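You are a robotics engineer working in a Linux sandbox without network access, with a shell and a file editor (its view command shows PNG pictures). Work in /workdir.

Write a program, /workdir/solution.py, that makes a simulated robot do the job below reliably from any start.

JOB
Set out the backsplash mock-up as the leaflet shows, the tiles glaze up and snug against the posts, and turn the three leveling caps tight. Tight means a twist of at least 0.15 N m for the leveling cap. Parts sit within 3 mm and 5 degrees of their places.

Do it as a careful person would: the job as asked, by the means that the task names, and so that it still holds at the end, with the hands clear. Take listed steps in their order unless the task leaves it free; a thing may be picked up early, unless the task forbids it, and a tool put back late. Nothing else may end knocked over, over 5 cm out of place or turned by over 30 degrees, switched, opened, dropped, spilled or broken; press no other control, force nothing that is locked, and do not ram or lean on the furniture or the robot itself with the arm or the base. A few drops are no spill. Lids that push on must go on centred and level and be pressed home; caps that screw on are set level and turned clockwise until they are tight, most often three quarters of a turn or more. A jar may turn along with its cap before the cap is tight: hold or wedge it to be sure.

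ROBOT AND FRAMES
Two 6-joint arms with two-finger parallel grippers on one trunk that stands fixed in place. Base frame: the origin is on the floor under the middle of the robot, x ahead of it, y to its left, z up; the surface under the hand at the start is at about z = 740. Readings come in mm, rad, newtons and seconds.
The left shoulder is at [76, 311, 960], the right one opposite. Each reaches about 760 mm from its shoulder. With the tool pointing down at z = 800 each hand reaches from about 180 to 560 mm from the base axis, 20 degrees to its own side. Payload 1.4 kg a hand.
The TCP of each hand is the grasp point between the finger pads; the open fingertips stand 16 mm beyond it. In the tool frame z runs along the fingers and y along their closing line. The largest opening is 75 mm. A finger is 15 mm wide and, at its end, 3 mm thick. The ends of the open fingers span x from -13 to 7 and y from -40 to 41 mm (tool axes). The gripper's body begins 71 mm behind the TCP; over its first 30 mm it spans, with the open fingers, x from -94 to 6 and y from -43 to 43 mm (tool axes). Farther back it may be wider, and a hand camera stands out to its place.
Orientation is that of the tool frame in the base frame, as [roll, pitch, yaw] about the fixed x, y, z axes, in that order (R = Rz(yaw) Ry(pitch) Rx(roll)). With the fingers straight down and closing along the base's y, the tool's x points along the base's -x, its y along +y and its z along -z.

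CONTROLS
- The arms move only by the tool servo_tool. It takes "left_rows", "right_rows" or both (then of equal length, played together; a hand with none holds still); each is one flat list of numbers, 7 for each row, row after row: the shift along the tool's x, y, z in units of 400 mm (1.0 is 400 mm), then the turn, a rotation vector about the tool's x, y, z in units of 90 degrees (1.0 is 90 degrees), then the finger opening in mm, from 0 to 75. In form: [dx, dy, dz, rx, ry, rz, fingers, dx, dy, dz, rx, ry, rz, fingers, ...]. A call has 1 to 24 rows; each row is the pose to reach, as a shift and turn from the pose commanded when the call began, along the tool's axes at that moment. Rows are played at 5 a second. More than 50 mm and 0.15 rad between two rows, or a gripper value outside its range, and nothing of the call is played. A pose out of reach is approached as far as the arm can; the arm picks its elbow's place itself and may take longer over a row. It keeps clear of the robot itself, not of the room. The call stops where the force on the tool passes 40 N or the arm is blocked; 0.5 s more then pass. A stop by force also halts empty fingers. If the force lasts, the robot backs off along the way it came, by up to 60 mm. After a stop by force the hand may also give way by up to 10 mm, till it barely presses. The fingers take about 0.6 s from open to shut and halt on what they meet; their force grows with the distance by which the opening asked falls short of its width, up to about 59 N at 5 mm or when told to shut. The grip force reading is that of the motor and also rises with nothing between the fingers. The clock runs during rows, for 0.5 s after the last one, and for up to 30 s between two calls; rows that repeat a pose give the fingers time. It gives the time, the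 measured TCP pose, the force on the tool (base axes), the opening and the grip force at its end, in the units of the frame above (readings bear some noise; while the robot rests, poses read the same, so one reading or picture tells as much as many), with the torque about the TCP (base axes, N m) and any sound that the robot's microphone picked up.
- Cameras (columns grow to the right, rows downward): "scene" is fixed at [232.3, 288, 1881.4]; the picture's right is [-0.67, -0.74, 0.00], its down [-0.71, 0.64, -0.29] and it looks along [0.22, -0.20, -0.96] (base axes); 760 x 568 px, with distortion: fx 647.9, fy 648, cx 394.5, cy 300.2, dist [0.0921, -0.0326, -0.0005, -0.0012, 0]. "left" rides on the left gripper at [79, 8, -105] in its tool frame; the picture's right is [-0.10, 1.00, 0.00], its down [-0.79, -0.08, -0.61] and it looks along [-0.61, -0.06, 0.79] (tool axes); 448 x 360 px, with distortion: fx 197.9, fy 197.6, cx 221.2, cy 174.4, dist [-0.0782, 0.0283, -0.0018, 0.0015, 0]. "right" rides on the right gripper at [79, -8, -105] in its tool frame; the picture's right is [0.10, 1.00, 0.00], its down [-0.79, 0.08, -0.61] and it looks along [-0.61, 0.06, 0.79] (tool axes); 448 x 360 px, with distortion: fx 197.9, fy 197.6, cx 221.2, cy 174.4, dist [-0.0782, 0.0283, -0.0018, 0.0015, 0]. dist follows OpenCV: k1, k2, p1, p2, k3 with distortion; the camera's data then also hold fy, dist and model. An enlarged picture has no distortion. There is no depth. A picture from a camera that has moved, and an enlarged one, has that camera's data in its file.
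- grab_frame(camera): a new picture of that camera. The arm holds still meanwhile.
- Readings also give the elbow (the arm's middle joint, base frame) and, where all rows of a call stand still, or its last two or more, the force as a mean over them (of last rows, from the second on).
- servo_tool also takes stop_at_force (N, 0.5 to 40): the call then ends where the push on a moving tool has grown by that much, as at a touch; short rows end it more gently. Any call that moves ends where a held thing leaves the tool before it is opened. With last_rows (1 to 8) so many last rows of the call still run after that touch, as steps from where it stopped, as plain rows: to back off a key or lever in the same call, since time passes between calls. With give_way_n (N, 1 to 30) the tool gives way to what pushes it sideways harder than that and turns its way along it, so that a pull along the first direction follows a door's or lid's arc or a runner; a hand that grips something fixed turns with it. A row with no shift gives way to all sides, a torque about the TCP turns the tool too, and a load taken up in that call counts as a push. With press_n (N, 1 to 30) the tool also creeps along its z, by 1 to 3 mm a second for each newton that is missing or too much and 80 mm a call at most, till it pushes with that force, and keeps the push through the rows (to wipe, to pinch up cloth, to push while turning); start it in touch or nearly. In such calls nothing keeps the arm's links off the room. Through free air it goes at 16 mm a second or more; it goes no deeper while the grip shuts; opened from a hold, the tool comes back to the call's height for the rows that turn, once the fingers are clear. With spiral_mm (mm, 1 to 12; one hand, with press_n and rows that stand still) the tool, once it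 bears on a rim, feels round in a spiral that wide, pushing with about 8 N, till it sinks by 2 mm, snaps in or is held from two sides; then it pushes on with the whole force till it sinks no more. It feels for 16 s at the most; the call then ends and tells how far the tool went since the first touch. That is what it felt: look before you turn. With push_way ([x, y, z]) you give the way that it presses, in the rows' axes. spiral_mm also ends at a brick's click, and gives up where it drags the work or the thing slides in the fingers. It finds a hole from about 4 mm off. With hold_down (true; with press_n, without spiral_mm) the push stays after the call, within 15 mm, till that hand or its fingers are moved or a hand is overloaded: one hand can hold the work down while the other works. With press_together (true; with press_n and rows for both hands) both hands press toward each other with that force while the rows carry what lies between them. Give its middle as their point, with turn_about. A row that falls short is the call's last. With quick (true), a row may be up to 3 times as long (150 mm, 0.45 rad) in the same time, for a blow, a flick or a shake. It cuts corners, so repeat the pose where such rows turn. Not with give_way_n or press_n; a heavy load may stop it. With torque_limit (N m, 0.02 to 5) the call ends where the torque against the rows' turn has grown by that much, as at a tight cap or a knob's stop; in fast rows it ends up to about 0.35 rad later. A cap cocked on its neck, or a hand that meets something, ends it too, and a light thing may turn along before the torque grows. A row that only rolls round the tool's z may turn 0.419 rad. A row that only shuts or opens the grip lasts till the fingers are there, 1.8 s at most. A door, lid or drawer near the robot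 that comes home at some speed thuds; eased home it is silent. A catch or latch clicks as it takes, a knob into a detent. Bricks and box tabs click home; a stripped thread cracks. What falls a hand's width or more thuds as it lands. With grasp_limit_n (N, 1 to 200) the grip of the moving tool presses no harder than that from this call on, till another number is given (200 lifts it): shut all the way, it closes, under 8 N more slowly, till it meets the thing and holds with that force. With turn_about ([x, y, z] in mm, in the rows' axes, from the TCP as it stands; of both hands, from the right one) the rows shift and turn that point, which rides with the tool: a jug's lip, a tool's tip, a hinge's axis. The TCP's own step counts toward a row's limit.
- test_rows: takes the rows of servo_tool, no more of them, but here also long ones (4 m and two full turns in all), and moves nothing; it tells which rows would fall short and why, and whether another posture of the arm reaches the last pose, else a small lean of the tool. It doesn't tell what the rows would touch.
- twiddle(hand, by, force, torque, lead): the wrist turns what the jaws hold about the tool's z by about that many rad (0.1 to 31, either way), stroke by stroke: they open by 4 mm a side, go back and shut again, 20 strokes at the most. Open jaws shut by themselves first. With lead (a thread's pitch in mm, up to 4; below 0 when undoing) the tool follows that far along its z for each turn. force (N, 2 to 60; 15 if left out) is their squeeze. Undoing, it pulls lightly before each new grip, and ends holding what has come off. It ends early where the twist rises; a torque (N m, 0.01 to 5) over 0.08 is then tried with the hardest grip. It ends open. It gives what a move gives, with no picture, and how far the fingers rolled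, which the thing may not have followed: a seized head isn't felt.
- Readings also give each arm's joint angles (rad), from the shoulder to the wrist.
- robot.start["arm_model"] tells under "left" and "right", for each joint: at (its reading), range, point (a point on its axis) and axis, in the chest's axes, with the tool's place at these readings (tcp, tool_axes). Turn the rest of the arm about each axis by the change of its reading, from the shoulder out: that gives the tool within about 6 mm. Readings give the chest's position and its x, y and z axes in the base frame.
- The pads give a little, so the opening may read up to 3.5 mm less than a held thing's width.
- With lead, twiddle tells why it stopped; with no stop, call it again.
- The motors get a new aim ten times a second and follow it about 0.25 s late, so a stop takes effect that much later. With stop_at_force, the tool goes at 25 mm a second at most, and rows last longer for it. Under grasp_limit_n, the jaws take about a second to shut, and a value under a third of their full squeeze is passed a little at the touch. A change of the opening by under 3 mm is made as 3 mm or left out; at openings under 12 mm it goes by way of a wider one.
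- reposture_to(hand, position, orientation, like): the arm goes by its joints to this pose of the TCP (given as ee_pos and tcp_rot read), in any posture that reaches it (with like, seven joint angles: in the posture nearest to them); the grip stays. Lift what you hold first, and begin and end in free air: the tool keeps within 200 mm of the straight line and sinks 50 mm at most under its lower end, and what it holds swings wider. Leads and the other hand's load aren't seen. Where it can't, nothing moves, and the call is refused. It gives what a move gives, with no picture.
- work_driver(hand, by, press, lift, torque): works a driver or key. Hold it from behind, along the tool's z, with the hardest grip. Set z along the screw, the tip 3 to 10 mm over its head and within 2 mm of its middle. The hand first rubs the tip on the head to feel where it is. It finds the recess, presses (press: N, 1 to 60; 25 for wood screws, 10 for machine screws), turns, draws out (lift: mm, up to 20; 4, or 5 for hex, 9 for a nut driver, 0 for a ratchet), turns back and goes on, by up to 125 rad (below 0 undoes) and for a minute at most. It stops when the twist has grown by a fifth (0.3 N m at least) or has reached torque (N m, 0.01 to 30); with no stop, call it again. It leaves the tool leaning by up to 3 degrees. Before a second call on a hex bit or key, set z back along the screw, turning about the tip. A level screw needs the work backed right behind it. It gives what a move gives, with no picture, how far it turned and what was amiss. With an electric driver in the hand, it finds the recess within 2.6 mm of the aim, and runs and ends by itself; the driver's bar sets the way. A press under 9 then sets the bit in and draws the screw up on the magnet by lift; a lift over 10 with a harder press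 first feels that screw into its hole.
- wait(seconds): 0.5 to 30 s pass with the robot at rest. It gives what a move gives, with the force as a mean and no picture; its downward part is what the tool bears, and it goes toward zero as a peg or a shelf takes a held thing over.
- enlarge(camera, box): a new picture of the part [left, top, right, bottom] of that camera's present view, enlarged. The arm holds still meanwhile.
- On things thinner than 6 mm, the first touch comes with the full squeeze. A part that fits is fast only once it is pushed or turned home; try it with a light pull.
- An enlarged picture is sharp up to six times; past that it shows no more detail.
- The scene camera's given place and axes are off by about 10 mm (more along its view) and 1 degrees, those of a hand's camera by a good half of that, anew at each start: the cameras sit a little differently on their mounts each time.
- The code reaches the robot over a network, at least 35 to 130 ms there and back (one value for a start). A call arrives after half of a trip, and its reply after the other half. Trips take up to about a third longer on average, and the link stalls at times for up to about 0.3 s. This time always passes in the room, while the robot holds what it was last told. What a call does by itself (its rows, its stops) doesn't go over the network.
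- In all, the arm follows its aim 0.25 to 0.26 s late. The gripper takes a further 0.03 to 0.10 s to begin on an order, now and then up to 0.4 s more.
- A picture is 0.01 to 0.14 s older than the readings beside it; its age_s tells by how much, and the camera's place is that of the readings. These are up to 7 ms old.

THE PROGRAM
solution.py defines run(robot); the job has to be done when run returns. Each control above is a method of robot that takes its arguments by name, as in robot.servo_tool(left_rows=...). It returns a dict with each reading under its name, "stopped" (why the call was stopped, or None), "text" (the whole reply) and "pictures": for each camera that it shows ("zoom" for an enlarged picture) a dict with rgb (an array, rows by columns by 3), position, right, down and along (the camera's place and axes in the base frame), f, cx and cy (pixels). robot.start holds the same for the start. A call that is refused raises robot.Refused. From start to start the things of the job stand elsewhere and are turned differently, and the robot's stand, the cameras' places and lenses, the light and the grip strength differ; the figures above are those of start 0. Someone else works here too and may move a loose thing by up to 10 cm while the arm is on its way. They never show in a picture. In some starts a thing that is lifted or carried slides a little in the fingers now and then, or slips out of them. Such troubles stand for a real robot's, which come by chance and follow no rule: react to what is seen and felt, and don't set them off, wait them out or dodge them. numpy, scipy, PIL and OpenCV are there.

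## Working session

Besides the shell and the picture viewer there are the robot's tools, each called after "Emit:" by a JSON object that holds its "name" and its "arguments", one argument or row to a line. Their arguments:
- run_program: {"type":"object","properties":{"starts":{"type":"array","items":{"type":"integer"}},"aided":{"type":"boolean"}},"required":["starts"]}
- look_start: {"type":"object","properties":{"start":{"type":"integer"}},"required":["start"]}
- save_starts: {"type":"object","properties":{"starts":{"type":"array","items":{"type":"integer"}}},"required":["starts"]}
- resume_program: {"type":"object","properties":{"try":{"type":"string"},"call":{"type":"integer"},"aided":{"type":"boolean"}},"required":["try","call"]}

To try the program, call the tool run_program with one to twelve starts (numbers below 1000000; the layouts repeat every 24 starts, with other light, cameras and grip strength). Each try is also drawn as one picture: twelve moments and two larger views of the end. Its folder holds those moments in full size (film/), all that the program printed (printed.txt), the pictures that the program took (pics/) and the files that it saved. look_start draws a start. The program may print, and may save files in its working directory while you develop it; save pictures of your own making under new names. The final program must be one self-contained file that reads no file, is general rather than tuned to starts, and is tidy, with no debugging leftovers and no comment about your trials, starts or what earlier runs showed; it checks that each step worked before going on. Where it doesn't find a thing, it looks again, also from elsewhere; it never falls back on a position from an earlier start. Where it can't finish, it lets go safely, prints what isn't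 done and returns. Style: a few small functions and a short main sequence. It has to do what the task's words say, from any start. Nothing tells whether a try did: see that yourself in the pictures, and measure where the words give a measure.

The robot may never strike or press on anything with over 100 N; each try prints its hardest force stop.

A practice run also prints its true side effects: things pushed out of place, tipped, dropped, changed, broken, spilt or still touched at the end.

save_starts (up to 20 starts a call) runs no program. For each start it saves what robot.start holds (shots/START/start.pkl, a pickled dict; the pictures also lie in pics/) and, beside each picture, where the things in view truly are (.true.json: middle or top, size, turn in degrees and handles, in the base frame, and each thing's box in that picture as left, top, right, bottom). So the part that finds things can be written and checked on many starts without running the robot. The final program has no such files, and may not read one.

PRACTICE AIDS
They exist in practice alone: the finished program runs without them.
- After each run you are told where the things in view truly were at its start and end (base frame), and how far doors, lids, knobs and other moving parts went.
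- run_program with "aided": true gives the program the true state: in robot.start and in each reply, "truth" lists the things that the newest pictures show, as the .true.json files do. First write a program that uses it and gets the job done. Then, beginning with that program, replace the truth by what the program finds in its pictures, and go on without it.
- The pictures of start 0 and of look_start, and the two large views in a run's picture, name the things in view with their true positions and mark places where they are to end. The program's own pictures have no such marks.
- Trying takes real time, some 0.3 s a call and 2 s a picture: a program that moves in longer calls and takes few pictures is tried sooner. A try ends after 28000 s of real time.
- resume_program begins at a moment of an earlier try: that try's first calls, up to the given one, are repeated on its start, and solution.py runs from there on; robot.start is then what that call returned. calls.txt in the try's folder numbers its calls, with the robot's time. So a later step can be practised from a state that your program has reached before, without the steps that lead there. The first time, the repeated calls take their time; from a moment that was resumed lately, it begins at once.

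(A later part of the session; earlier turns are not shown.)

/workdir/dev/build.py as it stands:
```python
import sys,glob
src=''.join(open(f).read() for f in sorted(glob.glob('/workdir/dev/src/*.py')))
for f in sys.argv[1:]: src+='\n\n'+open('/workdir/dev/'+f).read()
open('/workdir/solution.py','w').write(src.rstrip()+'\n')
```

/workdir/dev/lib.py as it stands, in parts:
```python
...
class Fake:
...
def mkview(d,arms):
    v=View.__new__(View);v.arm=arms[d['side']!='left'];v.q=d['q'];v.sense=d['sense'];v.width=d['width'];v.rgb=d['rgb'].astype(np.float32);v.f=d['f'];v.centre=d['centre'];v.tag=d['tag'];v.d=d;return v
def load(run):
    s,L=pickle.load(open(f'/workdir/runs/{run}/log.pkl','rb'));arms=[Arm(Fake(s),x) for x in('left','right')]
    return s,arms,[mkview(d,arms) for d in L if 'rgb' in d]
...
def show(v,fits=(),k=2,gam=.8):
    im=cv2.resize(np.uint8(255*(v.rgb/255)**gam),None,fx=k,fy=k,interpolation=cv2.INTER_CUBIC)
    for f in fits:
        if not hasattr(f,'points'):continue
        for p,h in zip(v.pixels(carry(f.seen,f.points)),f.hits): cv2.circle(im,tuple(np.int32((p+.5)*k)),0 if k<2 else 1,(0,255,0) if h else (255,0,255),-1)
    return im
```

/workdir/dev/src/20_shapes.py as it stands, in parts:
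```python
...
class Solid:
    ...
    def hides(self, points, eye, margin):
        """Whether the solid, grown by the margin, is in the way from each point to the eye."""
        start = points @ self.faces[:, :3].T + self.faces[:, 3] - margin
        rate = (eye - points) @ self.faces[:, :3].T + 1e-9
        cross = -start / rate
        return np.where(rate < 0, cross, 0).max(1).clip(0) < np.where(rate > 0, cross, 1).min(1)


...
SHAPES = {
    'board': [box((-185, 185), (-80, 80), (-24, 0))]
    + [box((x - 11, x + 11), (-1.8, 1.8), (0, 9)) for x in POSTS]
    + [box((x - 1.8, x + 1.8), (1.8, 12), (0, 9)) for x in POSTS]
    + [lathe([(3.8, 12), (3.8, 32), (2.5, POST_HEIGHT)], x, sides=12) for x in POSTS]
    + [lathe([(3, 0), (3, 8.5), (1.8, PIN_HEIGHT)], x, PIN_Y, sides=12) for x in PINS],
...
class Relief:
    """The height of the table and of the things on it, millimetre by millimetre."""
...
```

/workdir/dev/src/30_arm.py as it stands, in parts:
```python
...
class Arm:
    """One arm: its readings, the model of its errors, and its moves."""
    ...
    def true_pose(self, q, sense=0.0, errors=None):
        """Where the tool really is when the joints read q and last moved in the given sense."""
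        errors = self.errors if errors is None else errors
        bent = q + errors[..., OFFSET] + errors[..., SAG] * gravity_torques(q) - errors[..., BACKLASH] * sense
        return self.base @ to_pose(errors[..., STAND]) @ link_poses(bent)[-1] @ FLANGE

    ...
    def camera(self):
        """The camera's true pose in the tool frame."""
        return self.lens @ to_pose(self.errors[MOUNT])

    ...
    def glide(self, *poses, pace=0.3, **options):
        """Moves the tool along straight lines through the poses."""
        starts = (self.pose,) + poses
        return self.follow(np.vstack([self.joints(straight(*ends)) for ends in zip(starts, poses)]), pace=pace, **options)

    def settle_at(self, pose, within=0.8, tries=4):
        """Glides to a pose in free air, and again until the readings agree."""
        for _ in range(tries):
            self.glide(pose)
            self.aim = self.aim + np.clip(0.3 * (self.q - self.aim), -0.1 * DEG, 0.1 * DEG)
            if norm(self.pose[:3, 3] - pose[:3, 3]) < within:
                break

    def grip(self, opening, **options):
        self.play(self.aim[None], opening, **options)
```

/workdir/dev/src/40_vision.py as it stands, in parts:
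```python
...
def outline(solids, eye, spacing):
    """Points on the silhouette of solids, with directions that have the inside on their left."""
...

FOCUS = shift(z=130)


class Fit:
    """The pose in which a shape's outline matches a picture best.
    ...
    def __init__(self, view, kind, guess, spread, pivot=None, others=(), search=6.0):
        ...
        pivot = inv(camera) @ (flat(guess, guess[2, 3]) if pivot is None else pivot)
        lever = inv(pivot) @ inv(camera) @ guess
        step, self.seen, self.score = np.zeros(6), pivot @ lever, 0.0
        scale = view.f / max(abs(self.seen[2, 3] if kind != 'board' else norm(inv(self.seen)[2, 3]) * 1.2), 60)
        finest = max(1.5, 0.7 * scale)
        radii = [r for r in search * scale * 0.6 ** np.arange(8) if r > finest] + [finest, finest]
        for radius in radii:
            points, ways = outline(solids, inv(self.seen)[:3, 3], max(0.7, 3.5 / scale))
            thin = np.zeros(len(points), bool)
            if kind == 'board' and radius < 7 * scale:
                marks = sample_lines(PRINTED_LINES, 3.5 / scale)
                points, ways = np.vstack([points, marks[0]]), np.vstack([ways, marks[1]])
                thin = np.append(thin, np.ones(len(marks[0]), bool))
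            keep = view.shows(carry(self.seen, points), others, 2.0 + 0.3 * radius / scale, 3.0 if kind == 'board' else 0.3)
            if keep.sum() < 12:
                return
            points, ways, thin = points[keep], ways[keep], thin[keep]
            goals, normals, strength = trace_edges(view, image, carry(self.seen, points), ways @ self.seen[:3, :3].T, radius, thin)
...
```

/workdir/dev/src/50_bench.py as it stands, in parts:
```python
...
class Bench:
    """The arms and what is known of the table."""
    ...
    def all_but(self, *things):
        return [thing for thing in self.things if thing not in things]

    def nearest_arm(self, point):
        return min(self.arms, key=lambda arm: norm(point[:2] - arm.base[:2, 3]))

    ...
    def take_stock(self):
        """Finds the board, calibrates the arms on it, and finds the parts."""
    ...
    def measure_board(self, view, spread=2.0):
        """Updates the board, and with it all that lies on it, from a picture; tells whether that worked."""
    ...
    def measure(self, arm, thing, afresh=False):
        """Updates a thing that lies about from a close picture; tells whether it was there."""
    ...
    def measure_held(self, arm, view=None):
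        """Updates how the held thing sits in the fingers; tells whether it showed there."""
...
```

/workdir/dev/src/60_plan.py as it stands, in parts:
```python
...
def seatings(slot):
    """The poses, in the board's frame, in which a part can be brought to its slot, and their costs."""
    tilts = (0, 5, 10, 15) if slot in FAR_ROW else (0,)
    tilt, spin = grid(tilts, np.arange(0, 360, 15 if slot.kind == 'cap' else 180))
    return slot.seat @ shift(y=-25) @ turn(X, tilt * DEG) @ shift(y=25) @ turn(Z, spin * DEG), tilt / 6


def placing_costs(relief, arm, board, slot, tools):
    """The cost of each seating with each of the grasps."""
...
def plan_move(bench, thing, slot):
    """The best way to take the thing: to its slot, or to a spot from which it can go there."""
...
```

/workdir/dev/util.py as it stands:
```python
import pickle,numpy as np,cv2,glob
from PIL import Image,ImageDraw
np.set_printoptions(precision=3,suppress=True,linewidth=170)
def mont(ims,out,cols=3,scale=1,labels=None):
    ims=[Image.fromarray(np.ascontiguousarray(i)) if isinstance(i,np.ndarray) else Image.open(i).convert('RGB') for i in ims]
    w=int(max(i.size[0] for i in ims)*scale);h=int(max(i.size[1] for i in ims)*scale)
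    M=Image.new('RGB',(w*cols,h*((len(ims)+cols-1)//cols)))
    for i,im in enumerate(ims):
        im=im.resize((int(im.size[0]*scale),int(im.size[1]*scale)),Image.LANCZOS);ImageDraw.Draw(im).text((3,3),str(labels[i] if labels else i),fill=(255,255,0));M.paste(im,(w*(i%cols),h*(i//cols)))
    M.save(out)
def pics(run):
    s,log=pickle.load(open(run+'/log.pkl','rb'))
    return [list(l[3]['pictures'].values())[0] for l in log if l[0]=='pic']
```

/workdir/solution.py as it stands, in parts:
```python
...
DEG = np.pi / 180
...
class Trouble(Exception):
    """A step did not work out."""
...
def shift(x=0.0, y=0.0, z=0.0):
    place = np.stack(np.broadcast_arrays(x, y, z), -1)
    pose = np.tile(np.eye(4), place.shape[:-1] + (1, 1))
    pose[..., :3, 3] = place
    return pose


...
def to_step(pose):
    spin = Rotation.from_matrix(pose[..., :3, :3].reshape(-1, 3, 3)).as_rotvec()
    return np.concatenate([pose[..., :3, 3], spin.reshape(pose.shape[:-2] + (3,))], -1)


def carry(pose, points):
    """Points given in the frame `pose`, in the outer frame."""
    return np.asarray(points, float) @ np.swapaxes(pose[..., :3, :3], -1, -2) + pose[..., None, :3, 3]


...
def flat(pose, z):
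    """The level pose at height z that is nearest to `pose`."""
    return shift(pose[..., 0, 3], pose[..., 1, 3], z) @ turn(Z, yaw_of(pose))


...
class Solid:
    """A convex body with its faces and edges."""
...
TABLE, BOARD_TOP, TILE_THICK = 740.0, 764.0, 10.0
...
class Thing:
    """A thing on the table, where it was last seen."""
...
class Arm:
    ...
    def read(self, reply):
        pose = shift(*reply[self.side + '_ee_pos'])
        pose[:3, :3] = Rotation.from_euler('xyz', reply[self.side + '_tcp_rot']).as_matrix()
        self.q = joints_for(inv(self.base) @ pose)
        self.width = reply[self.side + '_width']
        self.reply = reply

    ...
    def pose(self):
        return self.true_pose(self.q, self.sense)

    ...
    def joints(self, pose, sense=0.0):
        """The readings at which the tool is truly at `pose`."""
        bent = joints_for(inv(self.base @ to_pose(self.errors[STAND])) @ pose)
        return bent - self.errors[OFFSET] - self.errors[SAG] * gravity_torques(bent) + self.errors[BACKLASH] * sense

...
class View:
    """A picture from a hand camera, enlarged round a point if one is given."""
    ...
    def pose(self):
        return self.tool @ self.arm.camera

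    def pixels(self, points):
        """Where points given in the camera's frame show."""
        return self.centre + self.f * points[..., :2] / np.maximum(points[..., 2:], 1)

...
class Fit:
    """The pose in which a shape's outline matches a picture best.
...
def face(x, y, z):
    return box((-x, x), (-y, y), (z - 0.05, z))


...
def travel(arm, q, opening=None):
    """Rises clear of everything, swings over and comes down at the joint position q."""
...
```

```bash
cd /workdir/dev; cat > src/70_skills.py <<'E'

# ---------------------------------------------------------------- taking and putting down

def pick(bench, plan):
    arm, thing, expected = plan.arm, plan.thing, plan.thing.place
    bench.travel(arm, arm.joints(shift(z=45) @ thing.pose @ plan.grasp), GRIPS[thing.kind].wide)
    if not bench.measure(arm, thing) or norm(thing.place - expected) > 12:
        thing.measured = False
        raise Trouble('the %s is not where it was' % thing.kind)
    tool = thing.pose @ plan.grasp
    arm.glide(shift(z=16) @ tool)
    arm.settle_at(tool, within=1.3, tries=2)
    arm.grip(0)
    arm.held, arm.grasp = thing, inv(arm.pose) @ thing.pose
    arm.grasp[1, 3] = inv(plan.grasp)[1, 3]
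    arm.glide(shift(z=25) @ arm.pose)
    if not bench.measure_held(arm):
        raise Trouble('the %s is not in the fingers' % thing.kind)


def let_go(arm, rise=30):
    thing = arm.held
    thing.pose, arm.held = arm.pose @ arm.grasp, None
    arm.glide(arm.pose)
    arm.grip(arm.width + 11)
    arm.glide(shift(z=14) @ arm.pose, shift(z=rise) @ arm.pose)


def put_down(bench, arm, spot):
    thing = arm.held
    bench.travel(arm, arm.joints(shift(z=25) @ spot @ inv(arm.grasp)))
    arm.glide(shift(z=-3) @ spot @ inv(arm.grasp), pace=0.15)
    let_go(arm)
    thing.pose = flat(thing.pose, TABLE)


def hover_over(bench, arm, slot, height):
    """Brings the held part over its slot and measures both; gives the tool pose for an offset from the seat."""
    relief = Relief(bench.all_but(arm.held))
    costs = placing_costs(relief, arm, bench.board, slot, inv(arm.grasp)[None])[:, 0]
    seat = seatings(slot)[0][costs.argmin()]

    def tool(x=0.0, y=0.0, z=0.0):
        return bench.board.pose @ shift(x, y, z) @ seat @ inv(arm.grasp)

    bench.travel(arm, arm.joints(tool(*slot.entry[:2, 3], height)))
    view = View(arm)
    bench.measure_held(arm, view)
    bench.measure_board(view)
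    return tool


def lay_tile(bench, arm, slot):
    thing, (x, y) = arm.held, slot.entry[:2, 3]
    tool = hover_over(bench, arm, slot, 24)
    arm.settle_at(tool(x, y, 5))
    arm.glide(tool(x, y, 0), pace=0.1)
    if slot in FAR_ROW:
        if x == 0:
            arm.glide(tool(0, 9), tool(2.5, 8), tool(-2.5, 6), tool(0, 5), pace=0.035, relax=False)
        arm.glide(tool(-x / 2, -2.5, -1), pace=0.1)
    else:
        arm.glide(tool(x, y, -1.5), pace=0.1)
    let_go(arm)
    thing.slot = slot

E
cat > dbg.py <<'E'
import pickle,copy,traceback,base64,zlib
np.set_printoptions(precision=1,suppress=True,linewidth=190)
LOG=[];CK={}
class Proxy:
    def __init__(s,r,n=0): s.r=r;s.start=r.start;s.Refused=r.Refused;s.n=n;s.t=0;s.truth=r.start.get('truth')
    def __getattr__(s,k):
        def f(**a):
            rep=getattr(s.r,k)(**a);s.n+=1;s.t=rep.get('time',s.t);s.truth=rep.get('truth',s.truth)
            if k!='enlarge':LOG.append(('call',s.n,k,{x:y for x,y in a.items() if 'rows' not in x},{x:y for x,y in rep.items() if x not in('pictures','truth')}))
            elif 'truth' in rep:LOG.append(('truth',s.n,rep['truth']))
            return rep
        return f
P=[None]
_vi=View.__init__
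def _view(s,arm,*a,**k):
    _vi(s,arm,*a,**k);s.n=P[0].n;LOG.append(('view',s.n,dict(side=arm.side,q=s.q,sense=s.sense,width=s.width,f=s.f,centre=s.centre,errors=arm.errors)))
View.__init__=_view
_fi=Fit.__init__
def _fit(s,view,kind,guess,*a,**k):
    _fi(s,view,kind,guess,*a,**k)
    if kind!='board' or s.score>.5:LOG.append(('fit',view.n,kind,s.score,s.seen,guess,s.pose,np.float32(view.pixels(carry(s.seen,s.points))) if s.score else None,getattr(s,'hits',None)))
Fit.__init__=_fit
def note(*a):
    t=' '.join(f'{x:.2f}' if isinstance(x,float) else str(x) for x in a);LOG.append(('note',P[0].n,f'[{P[0].n} t{P[0].t:.0f}] {t}'))
def st(p): return to_step(p)*[1,1,1,1/DEG,1/DEG,1/DEG]
def checkpoint(b,name):
    CK[name]=(P[0].n,dict(arms=[{k:(b.things.index(v) if k=='held' and v else v) for k,v in vars(a).items() if k not in('robot','reply')} for a in b.arms],top=b.top.corners,
      things=[(t.kind,t.pose,t.solids[0].corners if t.kind=='leaflet' else None,ALL.index(t.slot) if t.slot else None,t.measured) for t in b.things]));CK[name]=pickle.loads(pickle.dumps(CK[name]));note('checkpoint',name)
ALL=FAR_ROW+NEAR_ROW+SPACERS+[TRIM]+CAPS
def restore(robot,ck):
    n,d=ck;P[0].n=n;b=Bench(robot);b.top=Solid(d['top'])
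    for k,p,c,s,m in d['things']:
        t=Thing(k,p,None if c is None else [Solid(c)]);t.slot=None if s is None else ALL[s];t.measured=m;b.things.append(t)
    b.board=b.things[0]
    for a,x in zip(b.arms,d['arms']):
        vars(a).update(x)
        if a.held is not None:a.held=b.things[a.held]
    return b
def harness(robot,f):
    P[0]=Proxy(robot)
    try: f(P[0])
    except Exception: note(traceback.format_exc());print(traceback.format_exc()[-600:])
    pickle.dump((LOG,CK),open('log.pkl','wb'));print('calls',P[0].n,'t',P[0].t)
E
cat > p4.py <<'E'
def inspect(b,t,slot):
    p=(b.board.pose@slot.seat)[:3,3];arm=b.nearest_arm(p);b.face(arm,p);ok=b.measure_board(View(arm));m=b.measure(arm,t)
    note('inspect',slot,ok,m,st(inv(b.board.pose@slot.seat)@t.pose),'board',st(b.board.pose))
def job(robot):
    b=Bench(robot);b.take_stock();note([t.kind for t in b.things]);checkpoint(b,'stock')
    for slot in FAR_ROW+NEAR_ROW:
        for t in b.things:
            if t.kind==slot.kind and not t.measured:
                arm=b.nearest_arm(t.place);b.face(arm,t.place);note('close',t.kind,b.measure(arm,t,True),st(t.pose))
        for _ in range(2):
            p=min((plan_move(b,t,slot) for t in b.things if t.kind==slot.kind and not t.slot),key=lambda p:p.cost)
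            note('plan',slot,p.cost,p.arm.side,p.spot is not None)
            if not np.isfinite(p.cost):break
            pick(b,p);note('held w',p.arm.width,st(p.arm.grasp@p.grasp))
            if p.spot is not None: put_down(b,p.arm,p.spot);continue
            lay_tile(b,p.arm,slot);note('left at',st(inv(b.board.pose@slot.seat)@p.thing.pose));inspect(b,p.thing,slot);checkpoint(b,str(ALL.index(slot)));break
def run(robot): harness(robot,job)
E
cat > notes.py <<'E'
import pickle,sys,glob
for r in sys.argv[1:]:
  for d in sorted(glob.glob(f'/workdir/runs/{r}*')):
    print('==',d)
    for l in pickle.load(open(d+'/log.pkl','rb'))[0]:
        if l[0]=='note' and 'checkpoint' not in l[2]:print(' '.join(l[2].split()))
        elif l[0]=='call' and (l[4]['stopped'] or 'out of reach' in l[4]['text']):print('  STOP',l[1],l[4]['stopped'],'' if l[4]['stopped'] else l[4]['text'][:200])
E
python3 build.py dbg.py p4.py && python3 -c "import ast;ast.parse(open('/workdir/solution.py').read())"
```

```text
(no output)
```

Emit:
{"name": "run_program", "arguments": {
  "starts": [0,4],
  "aided": true
}}

```text
start 0: the program ran to its end; ended at 529 s after 272 calls; force stops 0; side effects: none; picture: runs/012_start0/film.png
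truly, at the start (base frame, mm): tile mock-up board middle [477.0, 31.0, 769.0], turned -95.0 degrees; cream half tile middle [697.0, -362.0, 745.0], turned -111.0 degrees; teal subway tile middle [284.0, 285.0, 745.0], turned -13.0 degrees; teal subway tile middle [610.0, 473.0, 745.0], turned -100.0 degrees; cream half tile middle [477.0, -342.0, 745.0], turned -80.0 degrees; teal subway tile middle [642.0, 271.0, 745.0], turned 9.0 degrees; cream subway tile middle [499.0, 312.0, 745.0], turned -57.0 degrees; teal subway tile middle [496.0, 516.0, 745.0], turned -154.0 degrees; joint spacer middle [687.0, -270.0, 752.0], turned -119.0 degrees; joint spacer middle [308.0, -391.0, 752.0], turned 157.0 degrees; edge trim middle [307.0, -77.0, 745.0], turned -102.0 degrees; leveling cap middle [391.0, -272.0, 757.0], turned 101.0 degrees; leveling cap middle [388.0, -363.0, 757.0], turned 162.0 degrees; leveling cap middle [407.0, -437.0, 757.0], turned -70.0 degrees
truly, at the end (base frame, mm): tile mock-up board middle [477.0, 31.0, 769.0], turned -95.0 degrees; cream half tile middle [492.0, -102.0, 769.0], turned -96.0 degrees; teal subway tile middle [443.0, 139.0, 769.0], turned 85.0 degrees; teal subway tile middle [422.0, -69.0, 769.0], turned 85.0 degrees; cream half tile middle [515.0, 158.0, 769.0], turned -95.0 degrees; teal subway tile middle [519.0, 77.0, 769.0], turned -95.0 degrees; cream subway tile middle [431.0, 33.0, 769.0], turned -95.0 degrees; teal subway tile middle [509.0, -25.0, 769.0], turned 86.0 degrees; joint spacer middle [687.0, -270.0, 752.0], turned -119.0 degrees; edge trim middle [307.0, -77.0, 745.0], turned -102.0 degrees; leveling cap middle [391.0, -272.0, 757.0], turned 101.0 degrees; leveling cap middle [407.0, -437.0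, 757.0], turned -70.0 degrees; leaflet middle [819.0, 38.0, 873.0], turned -90.0 degrees
calls 272 t 528.8

start 4: the program ran to its end; ended at 496 s after 262 calls; force stops 0; side effects: none; picture: runs/012_start4/film.png
truly, at the start (base frame, mm): tile mock-up board middle [489.0, -131.0, 769.0], turned -94.0 degrees; cream half tile middle [625.0, -418.0, 745.0], turned 7.0 degrees; teal subway tile middle [318.0, 44.0, 745.0], turned -92.0 degrees; teal subway tile middle [532.0, 404.0, 745.0], turned -107.0 degrees; cream half tile middle [513.0, -560.0, 745.0], turned -31.0 degrees; teal subway tile middle [647.0, 248.0, 745.0], turned 6.0 degrees; cream subway tile middle [440.0, 139.0, 745.0], turned 83.0 degrees; teal subway tile middle [308.0, 255.0, 745.0], turned -90.0 degrees; joint spacer middle [665.0, -502.0, 752.0], turned -22.0 degrees; joint spacer middle [439.0, -376.0, 749.0], turned -169.0 degrees; edge trim middle [688.0, -291.0, 745.0], turned -86.0 degrees; leveling cap middle [263.0, -218.0, 757.0], turned 99.0 degrees; leveling cap middle [440.0, -468.0, 757.0], turned 47.0 degrees; leveling cap middle [388.0, -564.0, 757.0], turned -13.0 degrees
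truly, at the end (base frame, mm): tile mock-up board middle [489.0, -131.0, 769.0], turned -94.0 degrees; cream half tile middle [526.0, -3.0, 769.0], turned 86.0 degrees; teal subway tile middle [530.0, -81.0, 769.0], turned -95.0 degrees; teal subway tile middle [452.0, -23.0, 769.0], turned 85.0 degrees; cream half tile middle [507.0, -262.0, 769.0], turned 85.0 degrees; teal subway tile middle [436.0, -228.0, 769.0], turned -94.0 degrees; cream subway tile middle [443.0, -125.0, 769.0], turned 86.0 degrees; teal subway tile middle [523.0, -187.0, 769.0], turned -94.0 degrees; joint spacer middle [665.0, -502.0, 752.0], turned -22.0 degrees; joint spacer middle [439.0, -376.0, 749.0], turned -169.0 degrees; edge trim middle [688.0, -291.0, 745.0], turned -86.0 degrees; leveling cap middle [263.0, -218.0, 757.0], turned 99.0 degrees; leveling cap middle [440.0, -468.0, 757.0], turned 47.0 degrees; leveling cap middle [388.0, -564.0, 757.0], turned -13.0 degrees; leaflet middle [844.0, -125.0, 873.0], turned -83.0 degrees
calls 262 t 495.6
```

```bash
cd /workdir/dev; python3 notes.py 012 | cut -c1-170; ls ../runs/012_start0 ../runs/012_start0/pics | head -30; head -12 ../runs/012_start0/calls.txt | cut -c1-200
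```

```text
== /workdir/runs/012_start0
[64 t122] ['board', 'leaflet', 'teal tile', 'teal tile', 'teal tile', 'teal tile', 'cream tile', 'half tile', 'half tile', 'trim', 'spacer', 'spacer', 'cap', 'cap', 'cap'
[68 t138] close half tile True [ 710.2 -360.5 739.4 -0.5 0.2 -109.9]
[70 t141] close half tile True [ 490.4 -341.4 740.6 0.1 0.5 101. ]
[70 t141] plan the half tile at (-130, 27) on the board 2.00 right True
[78 t153] held w 46.80 [ 1.8 0.1 1. 0.1 -0.1 -0.1]
[83 t166] plan the half tile at (-130, 27) on the board 0.00 left False
[93 t187] held w 48.90 [ 1. 0.8 0.9 -0.3 -0. -0. ]
[104 t206] left at [ 0.7 -0.2 -0.4 -0.2 0.3 -179.7]
[107 t211] inspect the half tile at (-130, 27) on the board True True [ -0.7 -0.4 0.7 0.3 -0.2 -179.9] board [486.7 33.1 763.5 0.1 -0.1 -94.5]
[107 t211] plan the half tile at (130, 27) on the board 2.10 right False
[116 t231] held w 47.10 [-0.5 0.5 0.6 0.2 -0.5 0.1]
[127 t249] left at [ 0.4 0.9 0.9 0.5 0.2 -0.6]
[130 t252] inspect the half tile at (130, 27) on the board True True [ 1. -0.3 -0.2 -0.4 0.4 -0.5] board [486.4 32.6 764. -0.1 0. -94.4]
[133 t263] close teal tile True [648.9 277. 740.6 -0.2 0.4 9.5]
[135 t267] close teal tile True [614.2 477.2 740.7 0.2 -0.3 80.7]
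[137 t269] close teal tile True [498.7 520.8 741.7 0.1 0.4 26.7]
[139 t273] close teal tile True [291.4 286.7 741.2 0.8 -0.5 167.3]
[139 t273] plan the teal tile at (-52, 27) on the board 0.50 left False
[147 t286] held w 48.90 [ 0.1 0.9 1.5 0. -0.2 -0.3]
[160 t312] left at [ 0.2 8.9 1.5 2.1 -0.4 0.3]
[163 t316] inspect the teal tile at (-52, 27) on the board True True [ 1.4 10.3 0.5 0.3 -0.2 0.3] board [486.6 34.2 763.6 -0.2 0.1 -94.4]
[163 t316] plan the teal tile at (52, 27) on the board 1.34 left False
[171 t330] held w 48.90 [ 0.8 0.7 -1.6 -0.1 -0.1 0.4]
[186 t362] left at [-1.4 8.8 2. 2.4 -0.7 0.5]
[192 t376] inspect the teal tile at (52, 27) on the board True True [-0.3 10.3 -0.5 0. 0. 0.9] board [487.9 31. 763.7 0. -0.1 -94.6]
[196 t387] close cream tile True [506. 316.7 740.5 -0.2 -0.1 123.3]
[196 t387] plan the cream tile at (0, -27) on the board 0.60 left False
[204 t400] held w 49.20 [ 0.6 0.8 -0.6 -0.2 -0.3 0.1]
[215 t418] left at [ 0. -19.7 -0.2 -0.1 -0.3 180. ]
[218 t422] inspect the cream tile at (0, -27) on the board True True [ 0.7 -19.5 0.1 0.2 -0.3 -179.8] board [486.4 32.2 764.2 -0.1 -0. -94.5]
[218 t422] plan the teal tile at (-105, -27) on the board 0.42 left False
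[226 t434] held w 49.20 [ 4.3 0.8 1.4 -0. 0.1 -0. ]
[237 t454] left at [ -0.1 -16.8 1.5 0.9 -0.1 0.1]
[240 t459] inspect the teal tile at (-105, -27) on the board True False [ -0.1 -16.8 1.5 0.9 -0.1 0.1] board [486. 32.7 763.8 -0.2 0.2 -94.4]
[240 t459] plan the teal tile at (105, -27) on the board 2.00 left False
[253 t487] held w 48.90 [ 1. 0.7 5.3 -0.9 -0.2 -0.3]
[267 t516] left at [ 0.3 -18.9 0.2 0.3 -0.1 -0.1]
[272 t529] inspect the teal tile at (105, -27) on the board True True [ 0.4 -20.6 1.7 1.6 -1.6 -0.1] board [487.1 31.6 764.2 -0.3 0.1 -94.6]
== /workdir/runs/012_start4
[64 t116] ['board', 'leaflet', 'teal tile', 'teal tile', 'teal tile', 'teal tile', 'cream tile', 'half tile', 'half tile', 'trim', 'spacer', 'spacer', 'cap', 'cap', 'cap'
[68 t131] close half tile True [ 630.3 -414.3 740.3 -1.4 -0.7 -172.9]
[70 t134] close half tile True [ 518.6 -557.9 741.3 -0.2 0.2 149.9]
[70 t134] plan the half tile at (-130, 27) on the board 1.10 right False
[78 t146] held w 49.00 [ 0.9 0.3 0.3 -0.2 0. -0. ]
[89 t165] left at [-0.1 -0.1 0. 0.6 0.5 0.2]
[92 t169] inspect the half tile at (-130, 27) on the board True True [-0.8 0.1 -1.3 -0.8 0.8 0.9] board [ 490.3 -127.9 764.7 -0.1 0.1 -93.6]
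[92 t169] plan the half tile at (130, 27) on the board 0.33 right False
[100 t183] held w 49.00 [-1.7 0.5 -1.4 0.2 -1. 0.2]
[112 t204] left at [ 0.7 0.7 -0. 0.4 -0.3 -0.2]
[115 t208] inspect the half tile at (130, 27) on the board True True [ 0.2 0.6 0.6 -0.4 0. -0.5] board [ 490. -127.9 764. 0.1 -0.1 -93.4]
[118 t218] close teal tile True [647.2 253.4 741.4 -0.1 0.3 6.5]
[120 t221] close teal tile True [530.2 410.4 741.6 0.2 -0.6 74.2]
[122 t226] close teal tile True [316.9 47.6 739.4 -0. 0.3 88. ]
[124 t229] close teal tile True [307.5 257.3 739.5 -0. -0.2 90.8]
[124 t229] plan the teal tile at (-52, 27) on the board 0.42 right False
[134 t249] held w 49.00 [-0.4 0.4 1.6 0.2 -0.4 0.1]
[146 t271] left at [ -0.3 10. 2.1 1.2 -3.5 179.6]
[149 t275] inspect the teal tile at (-52, 27) on the board True True [ -0.5 9.4 0.8 0.8 0.1 179.6] board [ 490.8 -128.4 763.8 0. 0.1 -93.5]
[149 t275] plan the teal tile at (52, 27) on the board 0.67 right False
[157 t288] held w 49.00 [-0. 0.4 3.2 -0.1 0.4 -0. ]
[169 t312] left at [ 0. 9.7 1.2 -0.5 4.9 -179.6]
[172 t316] inspect the teal tile at (52, 27) on the board True True [ 1.6 10.6 0.4 -0.3 0.3 -179.9] board [ 490.3 -127.4 763.9 0.1 0.1 -93.4]
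[175 t326] close cream tile True [438.6 143.5 739.7 0.1 -0.4 83.2]
[175 t326] plan the cream tile at (0, -27) on the board 0.83 right False
[185 t348] held w 49.00 [-0.3 0.4 3.5 -0.1 0.2 0.4]
[196 t365] left at [ -0.3 -19.1 0.1 -0.2 0.3 -179.9]
[199 t369] inspect the cream tile at (0, -27) on the board True True [ -0.2 -19.7 0. -0.1 0. 179.9] board [ 490.1 -127.5 763.8 0.2 0.2 -93.5]
[199 t369] plan the teal tile at (-105, -27) on the board 0.67 left False
[207 t386] held w 49.00 [-0.7 0.4 2.1 0.2 0.2 -0.1]
[219 t407] left at [ 0.5 -18. -0.4 0.2 -0. -0.1]
[225 t421] inspect the teal tile at (-105, -27) on the board True True [ 0.9 -20.9 2.6 2. -1.5 -0.4] board [ 490. -129.1 764.5 -0.2 0.5 -93.6]
[225 t421] plan the teal tile at (105, -27) on the board 2.54 left False
[235 t441] held w 49.00 [ 2. 0.1 2.1 -0.6 0.4 -0.5]
[256 t480] left at [ -1. -20.8 -0.2 -0.2 0.2 0. ]
[262 t496] inspect the teal tile at (105, -27) on the board True True [ -3.1 -19.5 0.7 2.2 -0.9 0. ] board [ 489.8 -128.2 764.6 -0.3 0.2 -93.5]
../runs/012_start0:
calls.txt
film
film.png
log.pkl
pics
printed.txt
solution.py

../runs/012_start0/pics:
000_left.json
000_left.png
000_right.json
000_right.png
000_scene.json
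000_scene.png
004_zoom.json
004_zoom.png
006_zoom.json
006_zoom.png
009_zoom.json
009_zoom.png
011_zoom.json
011_zoom.png
014_zoom.json
014_zoom.png
020_zoom.json
020_zoom.png
022_zoom.json
022_zoom.png
1 3.2 s servo_tool
2 6.5 s servo_tool
3 6.6 s enlarge
4 9.0 s servo_tool
5 9.2 s enlarge
6 11.6 s servo_tool
7 11.8 s enlarge
8 14.2 s servo_tool
9 14.3 s enlarge
10 16.8 s servo_tool
11 16.9 s enlarge
12 22.4 s servo_tool
```

```bash
cd /workdir/dev; cat > ov.py <<'E'
import pickle,sys,glob,cv2,numpy as np
from util import mont
d=glob.glob(f'/workdir/runs/{sys.argv[1]}')[0];L=pickle.load(open(d+'/log.pkl','rb'))[0]
views=[l[1] for l in L if l[0]=='view'];first=views[0];files=sorted(glob.glob(d+'/pics/*_zoom.png'),key=lambda f:int(f.split('/')[-1].split('_')[0]))[-len(views):]
ims=[];lab=[];k=2;sc=.7
for a in sys.argv[2:]:
    if '.' in a: sc=float(a);continue
    n=min(views,key=lambda v:abs(v-int(a)));im=cv2.cvtColor(cv2.imread(files[views.index(n)]),cv2.COLOR_BGR2RGB);im=cv2.resize(im,None,fx=k,fy=k,interpolation=cv2.INTER_CUBIC);t=str(n)
    F=[l for l in L if l[0]=='fit' and l[1]==n and l[7] is not None]
    for kind in {l[2] for l in F}:
        G=[l for l in F if l[2]==kind]
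        for l in (G if len(G)<4 else [max(G,key=lambda l:l[3])]):
            t+=f' {kind} {l[3]:.2f}'
            for p,h in zip(l[7],l[8]):cv2.circle(im,tuple(np.int32((p+.5)*k)),1,(0,255,0) if h else (255,0,255),-1)
    ims.append(im);lab.append(t);print(t)
mont(ims,'/tmp/m.png',3 if len(ims)!=4 and sc<.75 else 2 if sc>.55 else 4,sc,lab)
E
python3 ov.py 012_start0 147 149 163 171 253 240; cat > traj.py <<'E'
from lib import *
d=glob.glob(f'/workdir/runs/{sys.argv[1]}')[0];L,CK=pickle.load(open(d+'/log.pkl','rb'));a0,a1=map(int,sys.argv[2:4])
s=pickle.load(open('/workdir/shots/0/start.pkl','rb'));arms=[Arm(Fake(s),x) for x in('left','right')];B=None;side=0
for l in L:
    if l[0]=='view':side=int(l[2]['side']=='right');arms[side].errors=l[2]['errors']
    if l[0]=='fit' and l[2]=='board' and l[3]>.78:B=l[6]
    if a0<=l[1]<=a1:
        if l[0]=='call':
            a=arms[side];a.read(l[4]);T=inv(B)@a.true_pose(a.q);r=l[4]
            print(l[1],l[2][:5],l[3] or '',r['time'],a.side[0],'tcp',T[:3,3].round(1),'z',T[:3,2],'F',(B[:3,:3].T@r[a.side+'_contact_force']).round(1),'w',a.width,r[a.side+'_grip_force'],'q3 %.2f'%a.q[2],r['stopped'] or '')
        if l[0]=='fit':print('   fit',l[2],round(l[3],2),(to_step(inv(l[5])@l[6])*[1,1,1,57,57,57]).round(1),(inv(B)@l[6])[:3,3].round(1))
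        if l[0]=='note':print('  ',l[2])
E
python3 traj.py 012_start0 140 163
```

```text
147 teal tile 0.93
150 board 0.80 teal tile 0.91
163 teal tile 0.95
171 teal tile 0.95
253 teal tile 0.94
240 teal tile 0.71
140 servo  277.5 l tcp [-251.8  140.1   44.4] z [-0.13  0.55 -0.82] F [-0.2 -0.8 -0.6] w 68.7 0.1 q3 -0.51 
   fit teal tile 0.97 [-0.1  0.2 -1.   0.4 -0.2  0.2] [-256.3  143.3  -23.9]
142 servo  279.8 l tcp [-254.3  137.2   14.2] z [-0.14  0.56 -0.82] F [-0.4 -2.9 -1.1] w 68.7 0.2 q3 -0.44 
143 servo  281.6 l tcp [-252.2  137.4   -2.5] z [-0.14  0.55 -0.82] F [-0.   6.8 -1.4] w 68.7 0.1 q3 -0.44 
144 servo  283.1 l tcp [-254.5  137.4   -3.1] z [-0.14  0.55 -0.82] F [ 1.1 -1.5 -1.8] w 68.7 0.1 q3 -0.43 
145 servo  284.6 l tcp [-253.9  137.1   -3.2] z [-0.14  0.55 -0.82] F [ 0.2 -1.5  0.5] w 48.9 59.0 q3 -0.43 
146 servo  286.5 l tcp [-252.9  134.5   16.5] z [-0.14  0.54 -0.83] F [ 0.3  7.2 -0.6] w 48.9 59.4 q3 -0.45 
   fit teal tile 0.93 [ 0.6  0.9  0.1 -0.2 -0.3 -0.2] [-254.5  140.7   -4.6]
   [147 t286] held w 48.90 [ 0.1  0.9  1.5  0.  -0.2 -0.3]
148 servo  292.1 l tcp [-59.2  35.4  36.8] z [ 0.56 -0.01 -0.83] F [-1.9 -8.2 -0.3] w 48.9 58.4 q3 -0.50 
149 servo  293.3 l tcp [-61.   35.1  37.3] z [ 0.56 -0.01 -0.83] F [-0.4 -7.9 -1. ] w 48.9 58.7 q3 -0.50 
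   fit teal tile 0.91 [-2.4 -0.   0.2  0.3 -0.2  0.2] [-57.5  36.2  16.7]
   fit board 0.8 [-0.5  1.5 -0.3  0.  -0.  -0. ] [0. 0. 0.]
151 servo  295.2 l tcp [-56.7  38.   23.5] z [ 0.56 -0.01 -0.83] F [ 0.3  7.7 -2. ] w 48.9 58.7 q3 -0.52 
152 servo  296.6 l tcp [-56.4  39.8  24.9] z [ 0.56 -0.   -0.83] F [-0.5  2.9 -0.3] w 48.9 59.1 q3 -0.52 
153 servo  298.1 l tcp [-56.3  40.2  26.5] z [ 0.56 -0.01 -0.83] F [ 0.5  3.5 -0.6] w 48.9 58.8 q3 -0.53 
154 servo  299.6 l tcp [-58.3  39.2  24.7] z [ 0.56 -0.01 -0.83] F [ 1.   3.  -0.7] w 48.9 59.0 q3 -0.52 
155 servo  301.2 l tcp [-56.7  39.1  21.3] z [ 0.56 -0.01 -0.83] F [-1.5 -4.4 -0.9] w 48.9 59.1 q3 -0.52 
156 servo  305.3 l tcp [-55.4  34.3  21.9] z [ 0.57  0.01 -0.82] F [-0.7  5.9 -1.5] w 48.9 59.5 q3 -0.43 
157 servo  307.3 l tcp [-55.7  33.7  22.1] z [ 0.57  0.03 -0.82] F [-0.1 -0.  -0.8] w 48.9 59.1 q3 -0.38 
158 servo  308.8 l tcp [-55.9  34.8  22.7] z [ 0.57  0.03 -0.82] F [-0.4 -2.  -0.7] w 48.9 59.3 q3 -0.39 
159 servo  309.8 l tcp [-56.   34.9  22.8] z [ 0.57  0.03 -0.82] F [ 0.2  3.7 -0.3] w 60.0 0.1 q3 -0.39 
160 servo  311.9 l tcp [-55.   36.8  52.3] z [ 0.58  0.04 -0.82] F [-0.7 -4.1 -0.6] w 60.0 0.0 q3 -0.43 
   [160 t312] left at [ 0.2  8.9  1.5  2.1 -0.4  0.3]
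161 servo  316.2 l tcp [-50.8  23.3  91. ] z [ 0.1   0.27 -0.96] F [-1.  -5.1 -1.2] w 75.0 0.0 q3 -0.56 
   fit board 0.96 [-1.1 -1.3 -0.1 -0.1  0.1  0. ] [0. 0. 0.]
   fit teal tile 0.95 [ 1.2  1.3 -1.1 -1.8  0.2  0. ] [-50.6  37.1   0.5]
   [163 t316] inspect the teal tile at (-52, 27) on the board True True [ 1.4 10.3  0.5  0.3 -0.2  0.3] board [486.6  34.2 763.6  -0.2   0.1 -94.4]
   [163 t316] checkpoint 2
   [163 t316] plan the teal tile at (52, 27) on the board 1.34 left False
```

View /tmp/m.png

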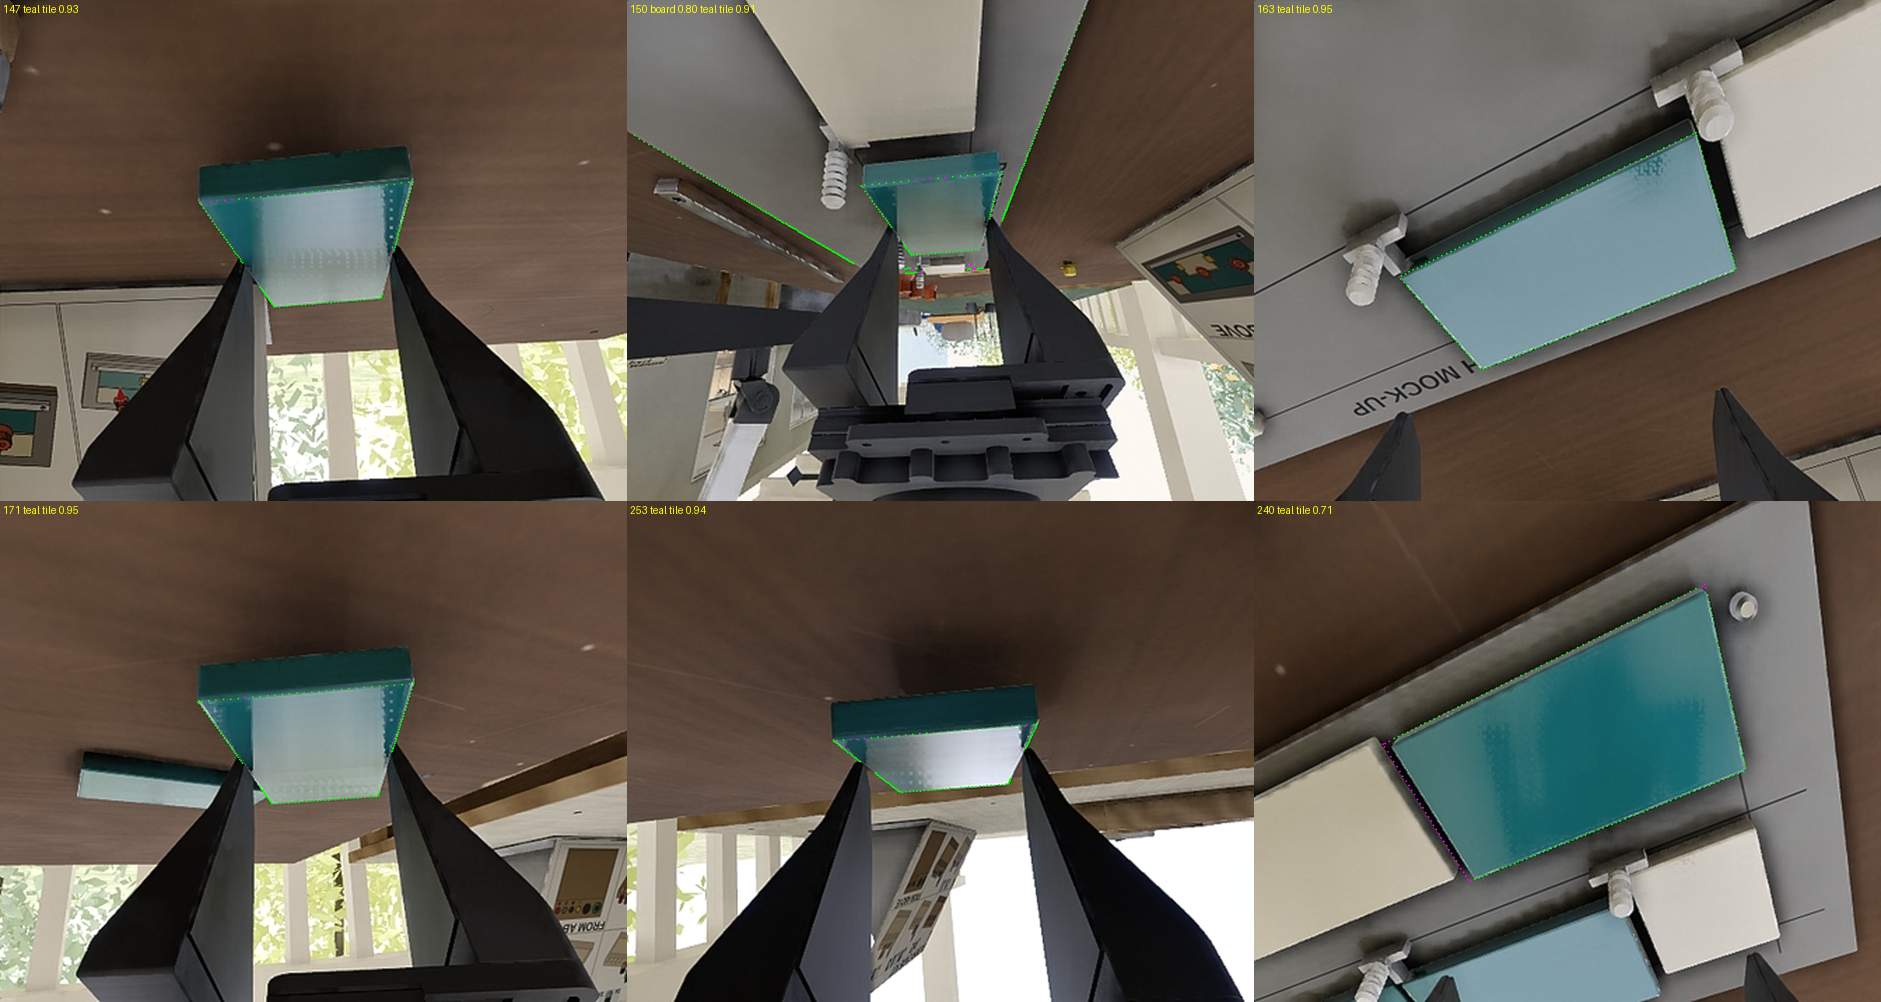

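```bash
cd /workdir/dev; cat >> lib.py <<'E'
def replay(run):
    d=glob.glob(f'/workdir/runs/{run}')[0];L,CK=pickle.load(open(d+'/log.pkl','rb'));s=pickle.load(open('/workdir/shots/0/start.pkl','rb'))
    vs=[l for l in L if l[0]=='view'];files=sorted(glob.glob(d+'/pics/*_zoom.png'),key=lambda f:int(f.split('/')[-1].split('_')[0]))[-len(vs):]
    def get(n):
        i=[l[1] for l in vs].index(n);x=vs[i][2];a=Arm(Fake(s),x['side']);a.errors=x['errors'];a.q,a.sense,a.width=x['q'],x['sense'],x['width']
        v=mkview(dict(x,rgb=cv2.cvtColor(cv2.imread(files[i]),cv2.COLOR_BGR2RGB),tag=n),[a,a]);v.n=n;return v
    return L,CK,get
def st(p): return to_step(p)*[1,1,1,1/DEG,1/DEG,1/DEG]
E
python3 - <<'E'
import os;os.chdir('/workdir/dev')
s=open('src/40_vision.py').read()
s=s.replace("""            thin = np.zeros(len(points), bool)
""","""            if kind in FLAT_KINDS:
                lower, along = outline(SHAPES[kind], inv(self.seen)[:3, 3], max(0.7, 3.5 / scale))
                apart = ~solids[0].hides(lower, inv(self.seen)[:3, 3], 1 + 0.8 * radius / scale) & (lower[:, 2] < 9) & LOW[0]
                points, ways = np.vstack([points, lower[apart]]), np.vstack([ways, along[apart]])
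            thin = np.zeros(len(points), bool)
""").replace("FOCUS = shift(z=130)\n","FOCUS = shift(z=130)\nLOW=[True]\nFLAT_KINDS = ('teal tile', 'cream tile', 'half tile')\n")
open('src/40_vision.py','w').write(s)
E
cat > t18.py <<'E'
from lib import *
import lib
ims=[]
for run in('012_start0','012_start4'):
    L,CK,get=replay(run)
    for i,l in enumerate(L):
        if l[0]=='note' and 'held w' in l[2]:
            f1=[x for x in L[:i] if x[0]=='fit'][-1];rest=[x for x in L[i:] if x[0] in('fit','note')]
            f2=rest[1] if rest[1][0]=='fit' and rest[1][2]==f1[2] else None
            if f2 is None:continue
            left=[x[2] for x in rest if x[0]=='note'][1:3]
            v1,v2=get(f1[1]),get(f2[1]);g=inv(v1.tool)@f1[5];out=[]
            for low in(False,True):
                lib.LOW[0]=low
                for v in(v1,v2):
                    f=Fit(v,f1[2],v.tool@g,np.array([3,1,3,.01,.03,.01]),pivot=v.tool@shift(z=10),search=4);e=st(inv(g)@v.arm.camera@f.seen);out.append(f'{f.score:.2f} {e[0]:4.1f} {e[2]:4.1f} {e[4]:4.1f} |')
                    if low and f1[2]!='half tile' and len(ims)<12 and v is v2:ims.append(show(v,[f]))
            print(f1[1],f1[2][:4],f'lean {np.degrees(np.arccos(-g[2,2])):2.0f}',*out,' '.join(left[0].split()[4:6]),'->',left[1].split('True')[-1].split()[:3])
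mont(ims[:6],'/tmp/m.png',3,.7)
E
python3 t18.py
```

```text
93 half lean  5 0.98 -0.5 -0.4 -0.1 | 0.97 -0.4 -0.7 -0.0 | 0.79 -0.4 -0.5 -0.1 | 0.94  0.1 -1.2 -0.3 | [ 0.7 -> ['[', '-0.7', '-0.4']
116 half lean 50 0.95 -0.4 -0.2  0.0 | 0.63 -0.7 -0.6  0.0 | 0.86 -0.3 -0.2  0.1 | 0.50 -0.7 -0.6  0.0 | [ 0.4 -> ['[', '1.', '-0.3']
147 teal lean 35 0.93  0.6  0.1 -0.3 | 0.91 -2.2  0.5 -0.4 | 0.94  0.5  0.1 -0.3 | 0.85 -0.1  0.3 -0.1 | [ 0.2 -> ['[', '1.4', '10.3']
171 teal lean 35 0.94  0.1 -0.5 -0.2 | 0.83 -3.1  0.2 -0.2 | 0.95  0.1 -0.5 -0.2 | 0.78 -1.0 -0.0  0.1 | [-1.4 8.8 -> ['[-0.3', '10.3', '-0.5']
204 crea lean  5 0.97 -0.7 -0.1  0.4 | 0.97 -0.6 -0.3  0.3 | 0.81 -0.7 -0.2  0.4 | 0.95 -0.8 -0.4  0.3 | [ 0. -> ['[', '0.7', '-19.5']
226 teal lean  0 0.95  0.6 -0.8  0.2 | 0.93  1.6 -0.1  0.8 | 0.95  0.6 -0.8  0.2 | 0.93  1.6 -0.1  0.8 | [ -0.1 -> ['False', '[', '-0.1']
253 teal lean 45 0.94  2.0  0.1  0.2 | 0.93  1.5 -0.1  0.6 | 0.88  1.9  0.1  0.2 | 0.95  1.2 -0.0  0.6 | [ 0.3 -> ['[', '0.4', '-20.6']
78 half lean 35 0.87 -2.5  1.2  5.4 | 0.93  0.2 -0.1  0.5 | 0.81 -0.7  1.8  5.2 | 0.93 -0.4 -0.2  0.4 | [-0.1 -0.1 -> ['[-0.8', '0.1', '-1.3']
100 half lean 25 0.95 -0.2  0.0  0.8 | 0.87 -0.4 -0.2  0.8 | 0.93 -2.0 -0.4 -0.5 | 0.92 -1.9 -0.5 -0.4 | [ 0.7 -> ['[', '0.2', '0.6']
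134 teal lean 30 0.96 -0.4 -0.5 -0.1 | 0.95 -1.0 -0.2  0.2 | 0.86  1.1 -0.7  0.2 | 0.81 -0.8 -0.3  0.1 | [ -0.3 -> ['[', '-0.5', '9.4']
157 teal lean 45 0.95  2.3 -0.3  0.2 | 0.77  1.9 -0.3  0.2 | 0.94  2.1 -0.3  0.2 | 0.72  2.1 -0.3  0.2 | [ 0. -> ['[', '1.6', '10.6']
185 crea lean 35 0.93  1.7  0.2  0.0 | 0.95  0.9  0.2  0.1 | 0.95  1.8  0.2  0.0 | 0.94  1.5  0.1  0.1 | [ -0.3 -> ['[', '-0.2', '-19.7']
207 teal lean 25 0.89  1.3 -0.4  0.2 | 0.69  0.1 -0.6 -0.2 | 0.93  1.4 -0.5  0.2 | 0.67  1.3 -0.6  0.1 | [ 0.5 -> ['[', '0.9', '-20.9']
235 teal lean 46 0.96  2.1  0.1 -0.2 | 0.94  1.0  0.1 -0.1 | 0.90  2.2  0.0 -0.2 | 0.95  0.7  0.1 -0.0 | [ -1. -> ['[', '-3.1', '-19.5']
```

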